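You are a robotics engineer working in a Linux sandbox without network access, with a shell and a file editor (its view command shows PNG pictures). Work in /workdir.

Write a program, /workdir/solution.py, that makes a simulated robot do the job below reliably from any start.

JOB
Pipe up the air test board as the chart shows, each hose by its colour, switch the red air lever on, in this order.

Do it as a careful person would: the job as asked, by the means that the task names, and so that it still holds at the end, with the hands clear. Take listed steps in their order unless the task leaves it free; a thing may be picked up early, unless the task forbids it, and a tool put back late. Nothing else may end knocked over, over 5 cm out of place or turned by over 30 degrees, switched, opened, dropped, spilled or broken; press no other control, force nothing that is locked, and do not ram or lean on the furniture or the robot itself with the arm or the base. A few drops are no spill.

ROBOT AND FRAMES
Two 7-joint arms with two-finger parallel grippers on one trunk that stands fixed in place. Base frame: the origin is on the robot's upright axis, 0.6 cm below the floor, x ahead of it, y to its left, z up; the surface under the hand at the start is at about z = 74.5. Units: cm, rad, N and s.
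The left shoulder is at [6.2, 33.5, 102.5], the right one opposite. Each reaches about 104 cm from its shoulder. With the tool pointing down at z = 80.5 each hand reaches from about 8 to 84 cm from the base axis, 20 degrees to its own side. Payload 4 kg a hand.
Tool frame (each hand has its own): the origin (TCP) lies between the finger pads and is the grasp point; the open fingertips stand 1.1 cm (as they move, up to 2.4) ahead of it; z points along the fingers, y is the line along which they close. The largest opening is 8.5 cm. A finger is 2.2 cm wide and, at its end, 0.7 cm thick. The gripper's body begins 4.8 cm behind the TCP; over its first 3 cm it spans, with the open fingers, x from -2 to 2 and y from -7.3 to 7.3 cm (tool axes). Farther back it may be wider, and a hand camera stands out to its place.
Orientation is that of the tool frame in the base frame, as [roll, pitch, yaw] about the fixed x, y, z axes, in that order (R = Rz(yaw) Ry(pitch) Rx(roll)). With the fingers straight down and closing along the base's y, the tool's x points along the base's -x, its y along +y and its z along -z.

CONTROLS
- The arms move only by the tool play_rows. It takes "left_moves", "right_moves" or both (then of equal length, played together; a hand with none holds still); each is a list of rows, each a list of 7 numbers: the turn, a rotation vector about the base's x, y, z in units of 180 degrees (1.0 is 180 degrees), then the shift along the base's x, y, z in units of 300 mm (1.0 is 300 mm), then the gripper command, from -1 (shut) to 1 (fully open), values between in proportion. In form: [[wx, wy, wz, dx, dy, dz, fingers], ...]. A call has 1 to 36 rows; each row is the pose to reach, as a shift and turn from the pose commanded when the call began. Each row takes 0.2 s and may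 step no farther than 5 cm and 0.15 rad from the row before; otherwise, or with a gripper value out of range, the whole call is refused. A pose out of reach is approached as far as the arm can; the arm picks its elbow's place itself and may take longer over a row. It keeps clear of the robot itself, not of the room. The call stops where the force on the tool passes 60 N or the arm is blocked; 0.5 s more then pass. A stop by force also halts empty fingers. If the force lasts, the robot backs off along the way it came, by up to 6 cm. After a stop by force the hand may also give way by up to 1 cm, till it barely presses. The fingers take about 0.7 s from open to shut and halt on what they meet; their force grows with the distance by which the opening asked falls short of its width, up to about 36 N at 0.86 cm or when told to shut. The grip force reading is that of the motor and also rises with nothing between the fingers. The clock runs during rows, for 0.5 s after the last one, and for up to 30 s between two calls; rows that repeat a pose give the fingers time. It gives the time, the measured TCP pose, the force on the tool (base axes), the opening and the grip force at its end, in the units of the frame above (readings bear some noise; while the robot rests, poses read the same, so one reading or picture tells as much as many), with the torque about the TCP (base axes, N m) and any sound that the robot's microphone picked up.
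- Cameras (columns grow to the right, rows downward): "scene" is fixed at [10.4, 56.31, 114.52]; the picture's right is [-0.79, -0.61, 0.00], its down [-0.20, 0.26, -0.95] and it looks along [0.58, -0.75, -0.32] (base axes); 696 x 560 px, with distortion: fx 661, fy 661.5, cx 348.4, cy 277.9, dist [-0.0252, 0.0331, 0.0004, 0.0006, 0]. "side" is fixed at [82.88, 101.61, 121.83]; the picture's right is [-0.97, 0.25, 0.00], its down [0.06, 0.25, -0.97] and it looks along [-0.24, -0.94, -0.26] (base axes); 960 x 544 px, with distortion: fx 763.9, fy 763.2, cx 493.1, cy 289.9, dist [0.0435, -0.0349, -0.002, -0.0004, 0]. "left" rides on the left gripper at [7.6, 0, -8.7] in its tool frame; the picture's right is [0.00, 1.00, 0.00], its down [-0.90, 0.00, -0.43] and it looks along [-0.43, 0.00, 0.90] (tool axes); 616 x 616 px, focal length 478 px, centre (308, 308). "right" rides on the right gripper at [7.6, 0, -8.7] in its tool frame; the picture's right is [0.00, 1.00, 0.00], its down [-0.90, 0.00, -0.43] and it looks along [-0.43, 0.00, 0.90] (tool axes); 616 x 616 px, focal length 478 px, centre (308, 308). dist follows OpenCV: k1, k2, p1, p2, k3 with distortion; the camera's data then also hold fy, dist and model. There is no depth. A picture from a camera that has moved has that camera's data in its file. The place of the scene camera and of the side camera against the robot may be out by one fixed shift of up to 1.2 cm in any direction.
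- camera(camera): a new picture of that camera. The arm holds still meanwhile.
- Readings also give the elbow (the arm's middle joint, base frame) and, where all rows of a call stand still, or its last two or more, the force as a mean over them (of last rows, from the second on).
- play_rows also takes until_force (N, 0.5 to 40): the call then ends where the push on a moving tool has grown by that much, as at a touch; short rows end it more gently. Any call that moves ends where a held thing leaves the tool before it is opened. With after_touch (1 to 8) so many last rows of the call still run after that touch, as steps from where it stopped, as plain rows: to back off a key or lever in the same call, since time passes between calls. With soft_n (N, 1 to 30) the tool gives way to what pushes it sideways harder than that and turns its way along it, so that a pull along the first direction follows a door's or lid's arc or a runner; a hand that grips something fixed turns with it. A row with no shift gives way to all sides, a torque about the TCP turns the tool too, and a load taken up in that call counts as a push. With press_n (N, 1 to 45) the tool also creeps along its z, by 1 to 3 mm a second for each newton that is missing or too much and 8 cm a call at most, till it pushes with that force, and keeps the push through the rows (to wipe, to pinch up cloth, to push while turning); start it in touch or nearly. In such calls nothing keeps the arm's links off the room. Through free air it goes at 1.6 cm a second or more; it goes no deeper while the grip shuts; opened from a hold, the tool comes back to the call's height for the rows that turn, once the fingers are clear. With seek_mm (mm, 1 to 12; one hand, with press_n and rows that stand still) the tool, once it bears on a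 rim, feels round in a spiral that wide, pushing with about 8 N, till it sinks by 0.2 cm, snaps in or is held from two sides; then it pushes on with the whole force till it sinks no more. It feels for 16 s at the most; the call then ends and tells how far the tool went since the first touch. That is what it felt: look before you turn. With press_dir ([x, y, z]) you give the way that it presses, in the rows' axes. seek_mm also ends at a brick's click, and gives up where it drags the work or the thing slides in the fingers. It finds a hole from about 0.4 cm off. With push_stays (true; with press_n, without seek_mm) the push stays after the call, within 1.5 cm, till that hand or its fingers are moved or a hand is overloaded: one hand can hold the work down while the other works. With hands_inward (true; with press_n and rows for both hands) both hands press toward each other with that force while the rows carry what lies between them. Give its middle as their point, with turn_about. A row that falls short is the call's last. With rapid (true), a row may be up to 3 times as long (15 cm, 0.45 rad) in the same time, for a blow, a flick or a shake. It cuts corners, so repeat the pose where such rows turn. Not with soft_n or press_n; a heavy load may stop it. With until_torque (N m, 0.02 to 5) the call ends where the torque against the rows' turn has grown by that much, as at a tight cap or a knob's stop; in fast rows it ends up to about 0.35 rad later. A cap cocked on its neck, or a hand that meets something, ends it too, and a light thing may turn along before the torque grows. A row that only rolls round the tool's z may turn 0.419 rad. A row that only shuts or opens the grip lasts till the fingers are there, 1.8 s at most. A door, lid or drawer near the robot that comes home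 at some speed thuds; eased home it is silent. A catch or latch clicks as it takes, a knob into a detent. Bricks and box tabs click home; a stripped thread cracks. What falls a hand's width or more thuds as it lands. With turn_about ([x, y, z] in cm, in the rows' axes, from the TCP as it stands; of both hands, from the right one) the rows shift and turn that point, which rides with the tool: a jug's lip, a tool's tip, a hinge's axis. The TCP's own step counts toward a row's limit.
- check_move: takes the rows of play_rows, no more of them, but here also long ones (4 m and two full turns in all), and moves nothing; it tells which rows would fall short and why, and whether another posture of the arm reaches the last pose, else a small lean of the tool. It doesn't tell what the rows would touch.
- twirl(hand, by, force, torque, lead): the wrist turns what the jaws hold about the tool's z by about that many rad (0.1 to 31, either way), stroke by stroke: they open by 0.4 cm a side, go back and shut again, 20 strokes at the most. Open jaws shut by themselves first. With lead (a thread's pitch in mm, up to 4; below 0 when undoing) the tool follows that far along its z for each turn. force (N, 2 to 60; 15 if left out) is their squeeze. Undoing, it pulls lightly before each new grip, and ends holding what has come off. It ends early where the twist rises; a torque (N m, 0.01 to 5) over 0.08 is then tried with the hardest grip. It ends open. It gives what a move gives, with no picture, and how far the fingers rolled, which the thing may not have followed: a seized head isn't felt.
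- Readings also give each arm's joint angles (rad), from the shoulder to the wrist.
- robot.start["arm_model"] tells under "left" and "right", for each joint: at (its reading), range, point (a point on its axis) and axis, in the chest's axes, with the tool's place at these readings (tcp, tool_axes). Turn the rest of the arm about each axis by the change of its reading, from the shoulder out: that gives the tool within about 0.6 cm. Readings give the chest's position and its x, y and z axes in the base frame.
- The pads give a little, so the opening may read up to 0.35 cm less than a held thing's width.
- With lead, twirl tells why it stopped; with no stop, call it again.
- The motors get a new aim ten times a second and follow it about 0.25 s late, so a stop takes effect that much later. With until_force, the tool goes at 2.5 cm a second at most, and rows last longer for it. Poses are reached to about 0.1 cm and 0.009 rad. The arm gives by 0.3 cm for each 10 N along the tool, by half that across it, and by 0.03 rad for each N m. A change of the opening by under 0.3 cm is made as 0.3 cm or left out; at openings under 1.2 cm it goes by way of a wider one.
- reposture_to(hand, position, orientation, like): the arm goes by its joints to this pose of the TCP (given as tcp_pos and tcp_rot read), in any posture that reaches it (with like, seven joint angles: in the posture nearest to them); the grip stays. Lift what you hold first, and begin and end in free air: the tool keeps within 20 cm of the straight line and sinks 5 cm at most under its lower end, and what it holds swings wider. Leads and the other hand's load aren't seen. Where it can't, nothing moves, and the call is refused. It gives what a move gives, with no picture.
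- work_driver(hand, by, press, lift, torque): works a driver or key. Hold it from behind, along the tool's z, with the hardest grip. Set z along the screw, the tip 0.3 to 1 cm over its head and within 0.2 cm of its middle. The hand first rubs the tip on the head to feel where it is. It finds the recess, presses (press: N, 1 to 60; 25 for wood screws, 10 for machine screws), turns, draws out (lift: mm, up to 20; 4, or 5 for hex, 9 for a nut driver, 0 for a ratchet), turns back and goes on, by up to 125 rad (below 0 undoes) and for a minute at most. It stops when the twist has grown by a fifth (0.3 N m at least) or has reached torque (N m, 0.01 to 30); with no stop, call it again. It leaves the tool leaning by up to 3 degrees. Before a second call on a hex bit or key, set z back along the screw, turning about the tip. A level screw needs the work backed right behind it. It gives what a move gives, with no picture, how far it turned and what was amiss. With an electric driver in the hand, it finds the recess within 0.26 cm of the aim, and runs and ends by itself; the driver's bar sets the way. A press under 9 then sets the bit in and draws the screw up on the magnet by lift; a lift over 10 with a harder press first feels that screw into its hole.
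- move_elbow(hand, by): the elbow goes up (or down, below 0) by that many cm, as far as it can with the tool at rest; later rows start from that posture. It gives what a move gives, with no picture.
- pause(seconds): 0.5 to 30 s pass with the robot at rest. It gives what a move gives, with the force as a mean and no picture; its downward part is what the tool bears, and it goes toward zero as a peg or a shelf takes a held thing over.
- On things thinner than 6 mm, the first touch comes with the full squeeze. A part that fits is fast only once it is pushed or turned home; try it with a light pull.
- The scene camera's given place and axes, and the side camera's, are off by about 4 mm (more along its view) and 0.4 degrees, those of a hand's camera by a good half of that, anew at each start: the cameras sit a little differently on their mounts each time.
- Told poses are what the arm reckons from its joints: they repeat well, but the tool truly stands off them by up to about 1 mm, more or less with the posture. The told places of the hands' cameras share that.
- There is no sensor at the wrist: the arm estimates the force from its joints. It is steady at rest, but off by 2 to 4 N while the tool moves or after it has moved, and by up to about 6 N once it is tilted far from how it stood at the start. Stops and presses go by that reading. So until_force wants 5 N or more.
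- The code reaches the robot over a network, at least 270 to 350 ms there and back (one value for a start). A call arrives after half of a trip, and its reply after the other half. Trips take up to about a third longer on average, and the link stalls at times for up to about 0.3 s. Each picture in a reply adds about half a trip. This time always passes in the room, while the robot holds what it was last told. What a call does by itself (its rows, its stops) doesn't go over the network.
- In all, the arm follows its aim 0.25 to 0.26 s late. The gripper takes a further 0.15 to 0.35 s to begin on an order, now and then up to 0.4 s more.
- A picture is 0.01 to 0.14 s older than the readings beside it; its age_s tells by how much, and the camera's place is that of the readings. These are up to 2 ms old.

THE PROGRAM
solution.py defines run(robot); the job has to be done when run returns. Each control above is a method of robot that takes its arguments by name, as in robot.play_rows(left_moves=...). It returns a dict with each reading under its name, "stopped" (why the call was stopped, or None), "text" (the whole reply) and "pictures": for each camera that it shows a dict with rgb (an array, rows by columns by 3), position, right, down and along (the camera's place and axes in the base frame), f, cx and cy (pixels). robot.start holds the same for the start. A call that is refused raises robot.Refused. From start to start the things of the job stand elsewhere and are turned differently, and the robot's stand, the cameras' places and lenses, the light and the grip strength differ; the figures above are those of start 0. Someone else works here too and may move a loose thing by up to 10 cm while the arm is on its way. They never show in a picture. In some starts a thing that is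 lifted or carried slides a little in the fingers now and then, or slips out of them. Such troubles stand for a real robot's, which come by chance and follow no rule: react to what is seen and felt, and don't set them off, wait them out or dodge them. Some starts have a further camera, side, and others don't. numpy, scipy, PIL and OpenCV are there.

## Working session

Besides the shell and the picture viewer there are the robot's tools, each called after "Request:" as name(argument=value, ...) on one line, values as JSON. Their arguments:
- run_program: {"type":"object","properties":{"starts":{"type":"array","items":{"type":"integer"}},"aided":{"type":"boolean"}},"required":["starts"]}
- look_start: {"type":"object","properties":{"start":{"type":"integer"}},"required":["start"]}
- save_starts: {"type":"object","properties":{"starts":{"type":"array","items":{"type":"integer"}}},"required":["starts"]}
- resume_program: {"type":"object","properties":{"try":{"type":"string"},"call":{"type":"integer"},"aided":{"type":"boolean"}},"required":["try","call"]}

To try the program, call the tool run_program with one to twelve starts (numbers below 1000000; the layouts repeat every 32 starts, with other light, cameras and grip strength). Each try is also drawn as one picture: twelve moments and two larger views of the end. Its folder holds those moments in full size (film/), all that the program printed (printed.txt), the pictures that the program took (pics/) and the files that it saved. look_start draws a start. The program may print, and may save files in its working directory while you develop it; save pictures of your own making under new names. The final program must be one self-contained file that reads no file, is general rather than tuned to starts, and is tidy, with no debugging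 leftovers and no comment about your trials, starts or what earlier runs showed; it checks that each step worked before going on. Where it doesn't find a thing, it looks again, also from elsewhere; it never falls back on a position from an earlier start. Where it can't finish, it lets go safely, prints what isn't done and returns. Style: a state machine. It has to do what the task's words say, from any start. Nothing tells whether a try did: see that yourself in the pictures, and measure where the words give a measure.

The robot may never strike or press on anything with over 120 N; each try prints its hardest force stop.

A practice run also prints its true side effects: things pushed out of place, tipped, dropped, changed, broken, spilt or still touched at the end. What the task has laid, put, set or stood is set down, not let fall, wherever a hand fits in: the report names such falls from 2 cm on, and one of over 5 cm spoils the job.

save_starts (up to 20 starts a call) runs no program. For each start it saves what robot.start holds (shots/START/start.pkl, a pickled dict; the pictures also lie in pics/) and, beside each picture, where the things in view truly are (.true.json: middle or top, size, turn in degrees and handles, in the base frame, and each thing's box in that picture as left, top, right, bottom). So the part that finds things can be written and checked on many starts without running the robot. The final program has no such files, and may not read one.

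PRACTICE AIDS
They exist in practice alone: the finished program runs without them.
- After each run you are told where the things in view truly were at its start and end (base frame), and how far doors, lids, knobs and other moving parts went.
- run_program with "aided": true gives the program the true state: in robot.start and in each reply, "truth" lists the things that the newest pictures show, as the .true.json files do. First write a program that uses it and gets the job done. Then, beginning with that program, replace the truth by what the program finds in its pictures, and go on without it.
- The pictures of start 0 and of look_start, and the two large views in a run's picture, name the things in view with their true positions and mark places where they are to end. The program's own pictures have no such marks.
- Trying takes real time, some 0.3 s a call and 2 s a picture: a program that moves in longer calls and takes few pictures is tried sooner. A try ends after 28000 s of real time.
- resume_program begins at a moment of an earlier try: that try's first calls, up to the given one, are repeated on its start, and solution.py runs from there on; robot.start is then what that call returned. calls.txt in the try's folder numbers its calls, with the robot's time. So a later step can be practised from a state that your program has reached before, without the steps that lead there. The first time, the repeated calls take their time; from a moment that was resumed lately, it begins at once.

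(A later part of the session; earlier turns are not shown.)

View /workdir/v/a.png

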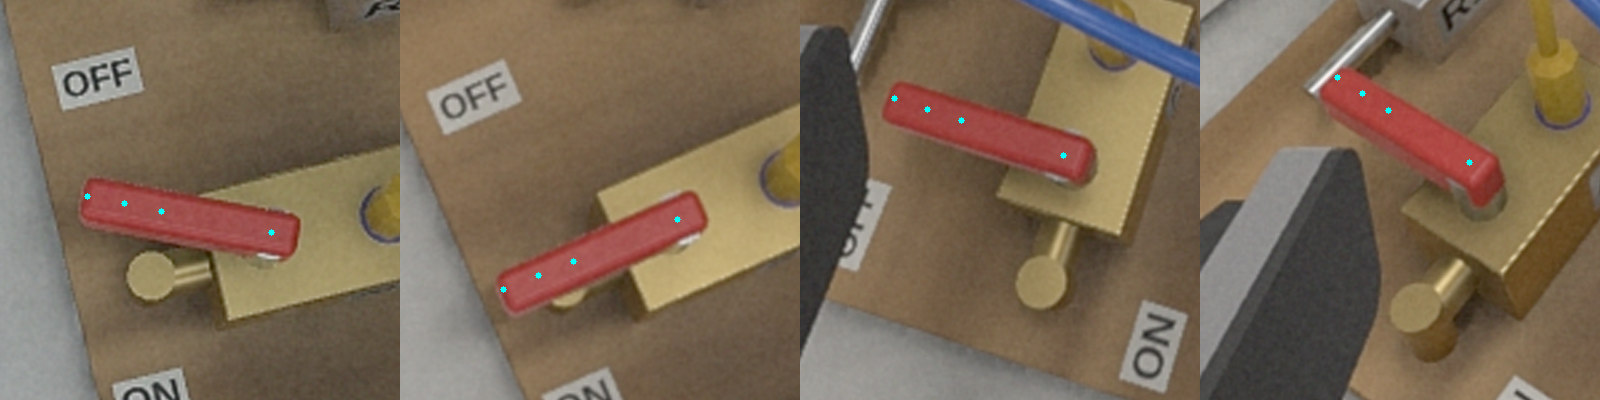

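```bash
cd /workdir && wc -l src/*.py && cat src/a_head.py src/b_view.py
```

```text
  107 src/a_head.py
  144 src/b_view.py
  145 src/c_board.py
  181 src/d_plug.py
  186 src/e_arms.py
  127 src/f_grips.py
  462 src/g_job.py
 1352 total
"""Pipe up the air test board as its chart shows, then switch the air lever on.

For each hose one hand lifts a plug off the table, the other hand takes the
plug that then hangs free, and the first hand takes its plug anew, so that both
are held upright. The left hand plugs into the nearer port, the right hand into
the farther one. Units are cm, N and degrees; joint angles are in rad.
"""
from collections import namedtuple
from contextlib import suppress
from itertools import permutations, product

import cv2
import numpy as np
from scipy import ndimage
from scipy.optimize import least_squares, linear_sum_assignment
from scipy.spatial.transform import Rotation

HANDS = ("left", "right")
OTHER = {"left": "right", "right": "left"}
OUTWARD = {"left": 1, "right": -1}
COLOURS = ("yellow", "blue", "green", "red", "black")
UP = np.array([0.0, 0.0, 1.0])
ROUGH_TABLE_Z = 74.5

# The board's frame: origin in the mouth of port P, x toward the chart, y left.
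PORTS = {"A": (0, 8.8), "B": (0, 4.4), "P": (0, 0), "C": (0, -4.4), "D": (0, -8.8),
         "AIR": (8, 6.8), "J1": (8, -6.8), "J2": (8, -11.2), "R1": (16, 4.5), "R2": (16, -9.5)}
PORT_HEIGHT = 4.6
RING_RADII = (0.53, 0.85)
PLATE = ((-3.4, 19.4), (-16, 16), (-PORT_HEIGHT, -3.4))
BLOCKS = (((-1.8, 1.8), (-12.3, 12.3), (-3.4, 0)), ((6, 10.1), (-13, -3.4), (-3.4, 0)),
          ((6, 10), (5.1, 14.2), (-3.4, 0)), ((14, 18), (-11.2, 10.1), (-3.4, 0)),
          ((7, 13.6), (9.8, 11.2), (0, 2.3)))
LEVER_PIVOT = (8, 10.5, 0)
CHART_FOOT, CHART_SLOPE = (26, 0, -PORT_HEIGHT), 60

# A plug, measured from its middle toward its steel tip.
TIP, SHOULDER, HEEL, NECK = 2.2, 0.8, -1.75, -2.2
PLUG_RADIUS, NECK_RADIUS, HOSE_RADIUS = 0.72, 0.48, 0.31


class Setback(Exception):
    """A step did not have the result that it should have."""


# ---------------------------------------------------------------- geometry

Plug = namedtuple("Plug", "middle axis")


class Pose(namedtuple("Pose", "p R")):
    """A frame: its origin, and its axes as the columns of a matrix."""

    def to_base(self, points):
        return np.asarray(points, float) @ self.R.T + self.p

    def to_local(self, points):
        return (np.asarray(points, float) - self.p) @ self.R

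    def shifted(self, by):
        return Pose(self.p + by, self.R)


def unit(vector):
    return np.asarray(vector, float) / np.linalg.norm(vector)


def square_to(vector, axis):
    """The direction of the part of `vector` that is square to `axis`."""
    return unit(vector - (vector @ axis) * axis)


def turn(axis, degrees):
    return Rotation.from_rotvec(np.radians(degrees) * np.asarray(axis, float)).as_matrix()


def level(heading):
    """The level direction that lies `heading` degrees left of straight ahead."""
    return turn(UP, heading)[:, 0]


def heading_of(vector):
    return np.degrees(np.arctan2(vector[1], vector[0]))


def wrapped(degrees):
    return (degrees + 180) % 360 - 180


def angle_between(a, b):
    return np.degrees(np.arccos(np.clip(a @ b, -1, 1)))


def rotation_between(start, end):
    return Rotation.from_matrix(end @ start.T).as_rotvec()


def tool_axes(heading, tilt):
    """Fingers raised by `tilt` from straight down toward `heading`, camera on top."""
    return turn(UP, heading) @ turn([0, -1, 0], tilt) @ np.diag([1.0, -1.0, -1.0])


def grid(*ranges):
    """All points that combine the given coordinates, one point a row."""
    return np.stack(np.meshgrid(*ranges, indexing="ij"), -1).reshape(-1, len(ranges)).astype(float)


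# ---------------------------------------------------------------- pictures

CAMERA_PLACE = np.array([7.6, 0.0, -8.7])
CAMERA_SIGHT = np.array([-0.433, 0.0, 0.901])
LOOK_DOWN = 25.7  # the tool's tilt at which its camera looks straight down


def viewpoint(target, distance, heading, tilt):
    """The tool pose from which the hand's camera has `target` in mid picture."""
    axes = tool_axes(heading, tilt)
    return Pose(np.asarray(target, float) - axes @ (CAMERA_PLACE + distance * CAMERA_SIGHT), axes)


def fingertip_reach(opening):
    """How far the fingertips stand ahead of the TCP; they swing on an arc."""
    return np.sqrt(5.7 ** 2 - (opening / 2 - 0.6) ** 2) - 3.3


def gripper_parts(opening):
    """Corner points, in the tool frame, of convex parts that enclose a gripper."""
    gap, end = opening / 2, fingertip_reach(opening)
    parts = [grid((-2, 2), (-4, 4), (-4.8, -6.5))]
    for side in (-1, 1):
        parts.append(np.vstack([grid((-1.2, 1.2), (side * gap, side * (gap + 0.9)), (end,)),
                                grid((-1.2, 1.2), (side * gap, side * (gap + 1.5)), (end - 1.2, end - 3.8))]))
        parts.append(np.vstack([grid((-2, 2), (side * gap, side * (gap + 3.1)), (end - 3.7,)),
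                                grid((-2, 2), (side * 0.5, side * 7.3), (-6.0,))]))
    return parts


def ramp(value, start, end):
    return np.clip((value - start) / (end - start), 0, 1)


def sample(image, pixels, outside=0.0):
    """Values of a one-channel image at (column, row) places."""
    return ndimage.map_coordinates(image, [pixels[..., 1], pixels[..., 0]], order=1, cval=outside)


def peaks(image, least, apart):
    """Row and column of the local maxima above `least`, the highest first."""
    places = np.argwhere((image >= ndimage.maximum_filter(image, apart)) & (image > least))
    kept = []
    for place in places[np.argsort(-image[tuple(places.T)])][:400]:
        if not kept or np.abs(np.array(kept) - place).max(axis=1).min() > apart / 2:
            kept.append(place)
    return kept


class View:
    """A hand camera's picture, with its geometry and its colours."""

    def __init__(self, picture, hand, grippers, mount, cast=None):
        self.hand = hand
        self.rgb = picture["rgb"].astype(np.float32) + 4
        self.focal = picture["f"]
        self.centre = np.array([picture["cx"], picture["cy"]]) - 0.5
        self.told = Pose(np.array(picture["position"]),
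                         np.array([picture["right"], picture["down"], picture["along"]]).T)
        self.remount(mount)
        self.clear = 1 - self.cover([pose.to_base(part) for pose, opening in grippers
                                     for part in gripper_parts(opening)], 4)
        smooth = cv2.GaussianBlur(self.rgb, (0, 0), 1.0)
        tint = np.log(smooth[..., ::2] / smooth[..., 1:2])
        self.cast = self.colour_cast(tint) if cast is None else cast
        self.red, self.blue = np.moveaxis(tint - self.cast, -1, 0)
        grey = (np.hypot(self.red, self.blue) < 0.12) & (self.clear > 0)
        self.light = smooth[..., 1] / np.percentile(smooth[..., 1][grey] if grey.any() else smooth, 60)

    def colour_cast(self, tint):
        """The tint that grey things have in this picture."""
        tints, cast = tint[self.clear > 0][::7], np.zeros(2, np.float32)
        for spread in (0.3, 0.12):
            near = np.linalg.norm(tints - cast, axis=1) < spread
            cast = np.median(tints[near], axis=0) if near.any() else cast
        return cast

    def remount(self, mount):
        """Correct the told camera pose by a shift and a turn in its own axes."""
        self.eye = Pose(self.told.to_base(mount[:3]), self.told.R @ Rotation.from_rotvec(mount[3:]).as_matrix())

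    def carry_along(self, then, now):
        """Make the view fit a thing that has since been moved from one pose to another."""
        self.eye = Pose(now.to_base(then.to_local(self.eye.p)), now.R @ then.R.T @ self.eye.R)

    def depth(self, points):
        return np.maximum((points - self.eye.p) @ self.eye.R[:, 2], 0.5)

    def project(self, points):
        return self.eye.to_local(points)[..., :2] * self.focal / self.depth(points)[..., None] + self.centre

    def at(self, image, points, outside=0.0):
        """Values of one of this view's images where the given points show."""
        return sample(image, self.project(points), outside)

    def cover(self, solids, margin):
        """The mask of what convex solids, given by their corners, hide."""
        mask = np.zeros(self.rgb.shape[:2], np.uint8)
        for corners in solids:
            if self.depth(corners).max() > 1:
                cv2.fillConvexPoly(mask, cv2.convexHull(self.project(corners).astype(np.int32)), 1)
        return cv2.dilate(mask, np.ones((2 * margin + 1,) * 2, np.uint8)).astype(np.float32)

    def colour(self, name):
        """From 0 to 1, how much each pixel looks like a hose of that colour."""
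        red, blue = self.red, self.blue
        if name == "blue":
            like = ramp(blue - red, 0.25, 0.65) * ramp(blue, 0.05, 0.2)
        elif name == "green":
            like = ramp(-red - blue, 0.3, 0.8) * ramp(-red, 0.1, 0.25) * ramp(-blue, 0.03, 0.15)
        elif name == "red":
            like = ramp(red, 0.3, 0.6) * ramp(red + blue, 0.1, 0.3)
        elif name == "yellow":
            like = ramp(-blue - red, 0.2, 0.45) * ramp(red, -0.02, 0.08)
        else:
            surroundings = cv2.morphologyEx(self.light, cv2.MORPH_CLOSE, np.ones((65, 65), np.uint8))
            like = ramp(-self.light / np.minimum(surroundings, 1.1), -0.64, -0.46) * ramp(-np.hypot(red, blue), -0.36, -0.22)
        return (like * self.clear).astype(np.float32)


class Sheet:
    """A rectangle in the x-y plane of a frame, onto which pictures are laid out."""

    def __init__(self, frame, x_range, y_range, step):
        xs, ys = np.arange(*x_range, step), np.arange(*y_range, step)
        self.step = step
        self.points = frame.to_base(grid(xs, ys, (0,))).reshape(len(xs), len(ys), 3)

    def annulus(self, inner, outer):
        """A filter that averages between two radii."""
        span = np.arange(-int(outer / self.step) - 1, int(outer / self.step) + 2)
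        radius = np.hypot(*np.meshgrid(span, span)) * self.step
        weight = ramp(np.minimum(radius - inner, outer - radius), -self.step / 2, self.step / 2)
        return (weight / weight.sum()).astype(np.float32)

    def mean_between(self, image, inner, outer):
        return cv2.filter2D(image, -1, self.annulus(inner, outer))


def level_sheet(middle, half_width, step):
    span = (-half_width, half_width + step / 2)
    return Sheet(Pose(np.asarray(middle, float), np.eye(3)), span, span, step)
```

```bash
cd /workdir && cat src/e_arms.py src/f_grips.py
```

```text
# ---------------------------------------------------------------- the arms

class Chain:
    """One arm's kinematics, used to choose its postures."""

    def __init__(self, start, hand):
        model = start["arm_model"][hand]
        chest = Pose(np.array(start["chest position"]), np.array(start["chest axes"]).T)
        self.zero = np.array(model["at"])
        self.low, self.high = np.array(model["range"]).T
        self.points = chest.to_base(model["point"])
        self.axes = np.array([unit(chest.R @ axis) for axis in model["axis"]])
        self.tool = Pose(chest.to_base(model["tcp"]), chest.R @ np.array(model["tool_axes"]).T)
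        self.shoulder = self.points[1]
        self.hand_length = np.linalg.norm(self.tool.p - self.points[5])
        self.length = sum(np.linalg.norm(self.points[i + 2] - self.points[i]) for i in (1, 3))

    def bearing(self, point):
        return heading_of(point - self.shoulder)

    def spare_reach(self, pose):
        """How much farther from the shoulder the wrist could be."""
        return self.length - np.linalg.norm(pose.to_base([0, 0, -self.hand_length]) - self.shoulder)

    def forward(self, joints):
        """The tool's pose and its Jacobian, with lengths in units of 30 cm."""
        turns = Rotation.from_rotvec(self.axes * (joints - self.zero)[:, None]).as_matrix()
        link, points, axes = Pose(np.zeros(3), np.eye(3)), [], []
        for point, axis, spin in zip(self.points, self.axes, turns):
            points.append(link.to_base(point))
            axes.append(link.R @ axis)
            link = Pose(points[-1] - link.R @ spin @ point, link.R @ spin)
        tool = Pose(link.to_base(self.tool.p), link.R @ self.tool.R)
        return tool, np.vstack([np.cross(axes, tool.p - np.array(points)).T / 30, np.array(axes).T])

    def posture(self, pose, wrist):
        """Joint angles for a pose, elbow up and wrist bent to the side `wrist` (1 or -1), or None."""
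        if self.spare_reach(pose) < 2.5:
            return None
        rest = np.array([0, 0.6, 0, 1.6, 0, 0.9 * wrist, 0])
        pull = np.array([0.02, 0.05, 0.5, 0.05, 0.06, 0.03, 0.04])
        low, high = self.low + 0.1, self.high - 0.1
        (low if wrist > 0 else high)[5] = 0.0
        for forearm, roll in ((0, 0), (-1, 2), (1, -2), (1.5, 0), (-1.5, 0)):
            joints = rest + [0, 0, 0, 0, forearm, 0, roll]
            for step in range(45):
                tool, jacobian = self.forward(joints)
                error = np.r_[(pose.p - tool.p) / 30, rotation_between(tool.R, pose.R)]
                eased = jacobian * (0.02 + ramp(np.minimum(joints - low, high - joints), 0, 0.3))
                inverse = eased.T @ np.linalg.inv(eased @ jacobian.T + 1e-3 * np.eye(6))
                drift = pull * (rest - joints) * (step < 25)
                change = drift + inverse @ (error - jacobian @ drift)
                joints = np.clip(joints + change / max(1, np.abs(change).max() / 0.4), low, high)
            if np.linalg.norm(error) < 0.01:
                return joints
        return None


class Rig:
    """The robot's two arms, grippers and hand cameras."""

    def __init__(self, robot):
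        self.robot = robot
        self.reading = robot.start
        self.chains = {hand: Chain(robot.start, hand) for hand in HANDS}
        self.jaws = {hand: 1.0 for hand in HANDS}
        self.mounts = {hand: np.zeros(6) for hand in HANDS}
        self.casts = {}

    def pose(self, hand):
        return Pose(np.array(self.reading[hand + "_tcp_pos"]),
                    Rotation.from_euler("xyz", self.reading[hand + "_tcp_rot"]).as_matrix())

    def force(self, hand):
        return np.array(self.reading[hand + "_contact_force"])

    def opening(self, hand):
        return self.reading[hand + "_opening"]

    def joints(self, hand):
        return np.array(self.reading[hand + "_joint angles"])

    def heading(self, hand):
        return heading_of(self.pose(hand).R[:, 1]) + 90

    def look(self, hand):
        picture = self.robot.camera(camera=hand)["pictures"][hand]
        grippers = [(self.pose(each), self.opening(each)) for each in HANDS]
        view = View(picture, hand, grippers, self.mounts[hand], self.casts.get(hand))
        self.casts[hand] = view.cast
        return view

    def wait(self, seconds):
        self.reading = self.robot.pause(seconds=seconds)

    def row(self, hand, spin=(0, 0, 0), shift=(0, 0, 0)):
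        return [*(np.asarray(spin) / np.pi).tolist(), *(np.asarray(shift) / 30).tolist(), self.jaws[hand]]

    def play(self, rows, **options):
        """Play rows, given by hand; tells why they were stopped, if they were."""
        self.reading = self.robot.play_rows(**{hand + "_moves": rows[hand] for hand in rows}, **options)
        return self.reading["stopped"]

    def grip(self, hand, opening):
        """Set the opening; 0 grips hard."""
        command = float(np.clip(opening / 4.25 - 1, -1, 1))
        if command != self.jaws[hand] or abs(self.opening(hand) - opening) > 0.5:
            self.jaws[hand] = command
            self.play({hand: [self.row(hand)] * 3})

    def nudge(self, hand, shift, spin=np.zeros(3), step=0.4, **options):
        """Shift and turn the hand's aim, whether or not the hand can follow."""
        count = int(np.clip(np.ceil(max(np.linalg.norm(shift) / step, np.linalg.norm(spin) / 0.145)), 1, 36))
        parts = np.arange(1, count + 1) / count
        return self.play({hand: [self.row(hand, part * spin, part * shift) for part in parts]}, **options)

    def follow(self, ways, step=2.5, **options):
        """Lead hands through equally many poses each, on straight lines, and check that they arrive."""
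        tracks = {hand: [self.pose(hand)] for hand in ways}
        for goals in zip(*ways.values()):
            legs = [(track, track[-1], goal.p - track[-1].p, rotation_between(track[-1].R, goal.R))
                    for track, goal in zip(tracks.values(), goals)]
            count = int(1 + max(max(np.linalg.norm(shift) / step, np.linalg.norm(spin) / 0.11)
                                for _, _, shift, spin in legs))
            for track, start, shift, spin in legs:
                track += [Pose(start.p + part * shift, Rotation.from_rotvec(part * spin).as_matrix() @ start.R)
                          for part in np.arange(1, count + 1) / count]
        for first in range(0, max(map(len, tracks.values())) - 1, 36):
            stopped = self.play({hand: [self.row(hand, rotation_between(track[first].R, pose.R),
                                                 pose.p - track[first].p) for pose in track[first + 1:first + 37]]
                                 for hand, track in tracks.items()}, **options)
            if stopped:
                raise Setback(f"a move was stopped ({stopped})")
        for hand, way in ways.items():
            if not self.is_at(hand, way[-1]):
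                raise Setback(f"the {hand} hand fell short of its aim")

    def move(self, hand, *poses, **options):
        self.follow({hand: poses}, **options)

    def turn_to(self, hand, pose):
        """Move on a straight line, turning the way round that the wrist allows."""
        start, chain = self.pose(hand), self.chains[hand]
        first, last = (chain.bearing(each.p) + wrapped(heading_of(each.R[:, 1]) + 90 - chain.bearing(each.p))
                       for each in (start, pose))
        self.move(hand, Pose((start.p + pose.p) / 2, turn(UP, (last - first) / 2) @ start.R), pose)

    def is_at(self, hand, pose, within=0.7):
        now = self.pose(hand)
        return np.linalg.norm(pose.p - now.p) < within and np.linalg.norm(rotation_between(now.R, pose.R)) < 0.07

    def reaches(self, hand, pose, wrist=1):
        return self.chains[hand].posture(pose, wrist) is not None

    def swing(self, hand, *choices, wrist=1):
        """Go through free air, by the joints, to the first of some poses that the arm can take."""
        for pose in choices:
            joints = self.chains[hand].posture(pose, wrist)
            if joints is None:
                continue
            try:
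                self.reading = self.robot.reposture_to(
                    hand=hand, position=pose.p.tolist(), like=joints.tolist(),
                    orientation=Rotation.from_matrix(pose.R).as_euler("xyz").tolist())
            except self.robot.Refused:
                if self.joints(hand)[5] * wrist > 0:
                    self.turn_to(hand, pose)
            if self.is_at(hand, pose):
                return
        raise Setback(f"a pose is out of the {hand} hand's reach")

    def point_down(self, hand, pose):
        """Go to a pose with the fingers down. A wrist bent to the side -1 is first turned over about the TCP."""
        chain = self.chains[hand]
        for _ in range(10):
            bend, outward = self.joints(hand)[5], self.pose(hand).p - chain.shoulder
            if bend > 0.3:
                break
            hinge = chain.forward(self.joints(hand))[1][3:, 5]
            room = max(chain.hand_length + 22 - np.linalg.norm(outward), 0)
            self.nudge(hand, room * unit(outward), max(0.14, -0.42 * bend) * hinge, step=2)
        with suppress(Setback):
            self.move(hand, Pose(pose.p, tool_axes(self.heading(hand), 0)))
        self.swing(hand, pose)


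# ---------------------------------------------------------------- gripping plugs

UPRIGHT_TILT = 57  # of a tool that holds a plug upright; the hose then passes its camera
# Balls that enclose a hand with its camera and wrist: middle in the tool frame, and radius.
HAND_BALLS = np.array([(0, 0, 0.5, 2.5), (0, -4, -5, 3), (0, 4, -5, 3), (0, 0, -11, 5), (8, 0, -10, 3),
                       (4, 0, -16, 5), (0, 0, -22, 5), (0, 0, -31, 6.5)])

# A held plug in the tool frame, and how far left of the tool's heading its hose bends.
Hold = namedtuple("Hold", "plug bend upright")


def top_grasp(plug, tilt):
    """The tool pose that takes a lying plug from above."""
    axes = tool_axes(heading_of(-plug.axis), tilt)
    depth = 1.9 + 0.012 * abs(tilt)
    return Pose(plug.middle - 0.5 * plug.axis - depth * axes[:, 2], axes)


def side_grasp(plug, heading, back=0.0):
    """The tool pose that takes a hanging or standing plug from the side, or stands `back` from that."""
    ahead = square_to(level(heading), plug.axis)
    axes = np.column_stack([ahead, np.cross(ahead, plug.axis), -plug.axis]) @ tool_axes(0, UPRIGHT_TILT)
    return Pose(plug.middle - 1.05 * plug.axis - 1.2 * axes[:, 2] - back * ahead, axes)


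def in_tool(plug, pose):
    """A plug in the frame of a tool that has shut on it, which centres it between the pads."""
    return Plug(pose.to_local(plug.middle) * [1, 0, 1], unit(plug.axis @ pose.R * [1, 0, 1]))


def upright_pose(hold, middle, heading):
    """The tool pose that has a held plug at `middle`, tip down."""
    axes = tool_axes(heading, np.degrees(np.arctan2(-hold.plug.axis[0], hold.plug.axis[2])))
    return Pose(middle - axes @ hold.plug.middle, axes)


def gap_between(one, other):
    """The room between two hands at these tool poses."""
    apart = np.linalg.norm(one.to_base(HAND_BALLS[:, :3])[:, None] - other.to_base(HAND_BALLS[:, :3]), axis=-1)
    return (apart - HAND_BALLS[:, 3:] - HAND_BALLS[:, 3]).min()


def count_within(pose, points):
    """How many of some points lie within a hand, its fingertips apart."""
    apart = np.linalg.norm(pose.to_local(points)[:, None] - HAND_BALLS[1:, :3], axis=-1)
    return np.sum((apart < HAND_BALLS[1:, 3]).any(axis=1))


def lowest_point(pose):
    return (pose.to_base(HAND_BALLS[:, :3])[:, 2] - HAND_BALLS[:, 3]).min()


def grips_hose(rig, hand):
    """Whether the fingers are shut on any part of a hose."""
    return rig.jaws[hand] == -1 and rig.opening(hand) > 0.15


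def grips_plug(rig, hand):
    return rig.jaws[hand] == -1 and 1.1 < rig.opening(hand) < 1.65


def rock(rig, hand, pivot):
    """Rock the hand to all sides about a point; tells why that was stopped, if it was."""
    spins = [0.05 * level(heading) for heading in range(0, 361, 45)] + [np.zeros(3)]
    return rig.play({hand: [rig.row(hand, spin) for spin in spins]}, turn_about=(pivot - rig.pose(hand).p).tolist())


def push_home(rig, hand, hold, port):
    """Push a held plug down into the port under it; tells whether it snapped home.

    The arm yields under the push, so its aim is led on to keep the plug straight and
    free of side force, and is brought back afterwards. A plug that binds is rocked.
    """
    def snapped():
        return "snap" in str(rig.reading.get("heard"))

    start = aim = rig.pose(hand)
    rest, step, depth, home = rig.force(hand), 1.0, 0, False
    for _ in range(24):
        shift = 0.035 * (rig.force(hand) - rest) * [1, 1, 0] - step * UP
        spin = 0.7 * rotation_between(rig.pose(hand).R, start.R)
        stopped = rig.nudge(hand, shift, spin, step=0.2)
        before, depth = depth, (port - rig.pose(hand).to_base(hold.plug.middle + TIP * hold.plug.axis))[2]
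        push, at_bottom = (rig.force(hand) - rest)[2], home and depth < before + 0.06
        home = home or snapped()
        if push > 24 and not (stopped or at_bottom):
            stopped = rock(rig, hand, port)
            home = home or snapped()
        aim = rig.pose(hand) if stopped else Pose(aim.p + shift, Rotation.from_rotvec(spin).as_matrix() @ aim.R)
        if at_bottom or stopped or push > (52 if depth > 0.35 else 18) or depth > 2.4:
            break
        step = 0.4
    rig.nudge(hand, rig.pose(hand).p - 0.1 * UP - aim.p, rotation_between(aim.R, rig.pose(hand).R))
    return home


# ---------------------------------------------------------------- the lever

FINGER_EDGE = np.array([1.1, -0.72, 0.9])  # where shut fingers bear on the lever, in the tool frame


def lever_side(board, angle):
    """The place on the lever's side where it is pushed, with the lever at that angle."""
    return board.to_base(LEVER_PIVOT + turn(UP, angle) @ [4.3, -0.55, 2.0])


def behind_lever(board, lean):
    """The tool pose from which the lever is pushed; the hand leans to the left, and by `lean` toward the robot."""
    axes = board.R @ turn([0, -1, 0], lean) @ tool_axes(90, -20)
    return Pose(lever_side(board, -9) - axes @ FINGER_EDGE, axes)


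def push_lever(rig, hand, board):
    """Lead the fingers along the lever's arc, step by step as the arm yields, to its stop; then ease off."""
    start, rest, pivot = rig.pose(hand), rig.force(hand), board.to_base(LEVER_PIVOT)
    angle = -9
    for _ in range(30):
        pose = rig.pose(hand)
        shift = lever_side(board, angle + (7 if angle < 75 else 4)) - pose.to_base(FINGER_EDGE)
        stopped = rig.nudge(hand, shift, 0.7 * rotation_between(pose.R, start.R), step=0.25)
        before, angle = angle, (heading_of(rig.pose(hand).to_base(FINGER_EDGE) - pivot)
                                - heading_of(lever_side(board, 0) - pivot))
        if stopped or np.linalg.norm(rig.force(hand) - rest) > 54 or 84 < angle < before + 1 or angle > 102:
            break
    rig.nudge(hand, 3 * board.R[:, 0])
```

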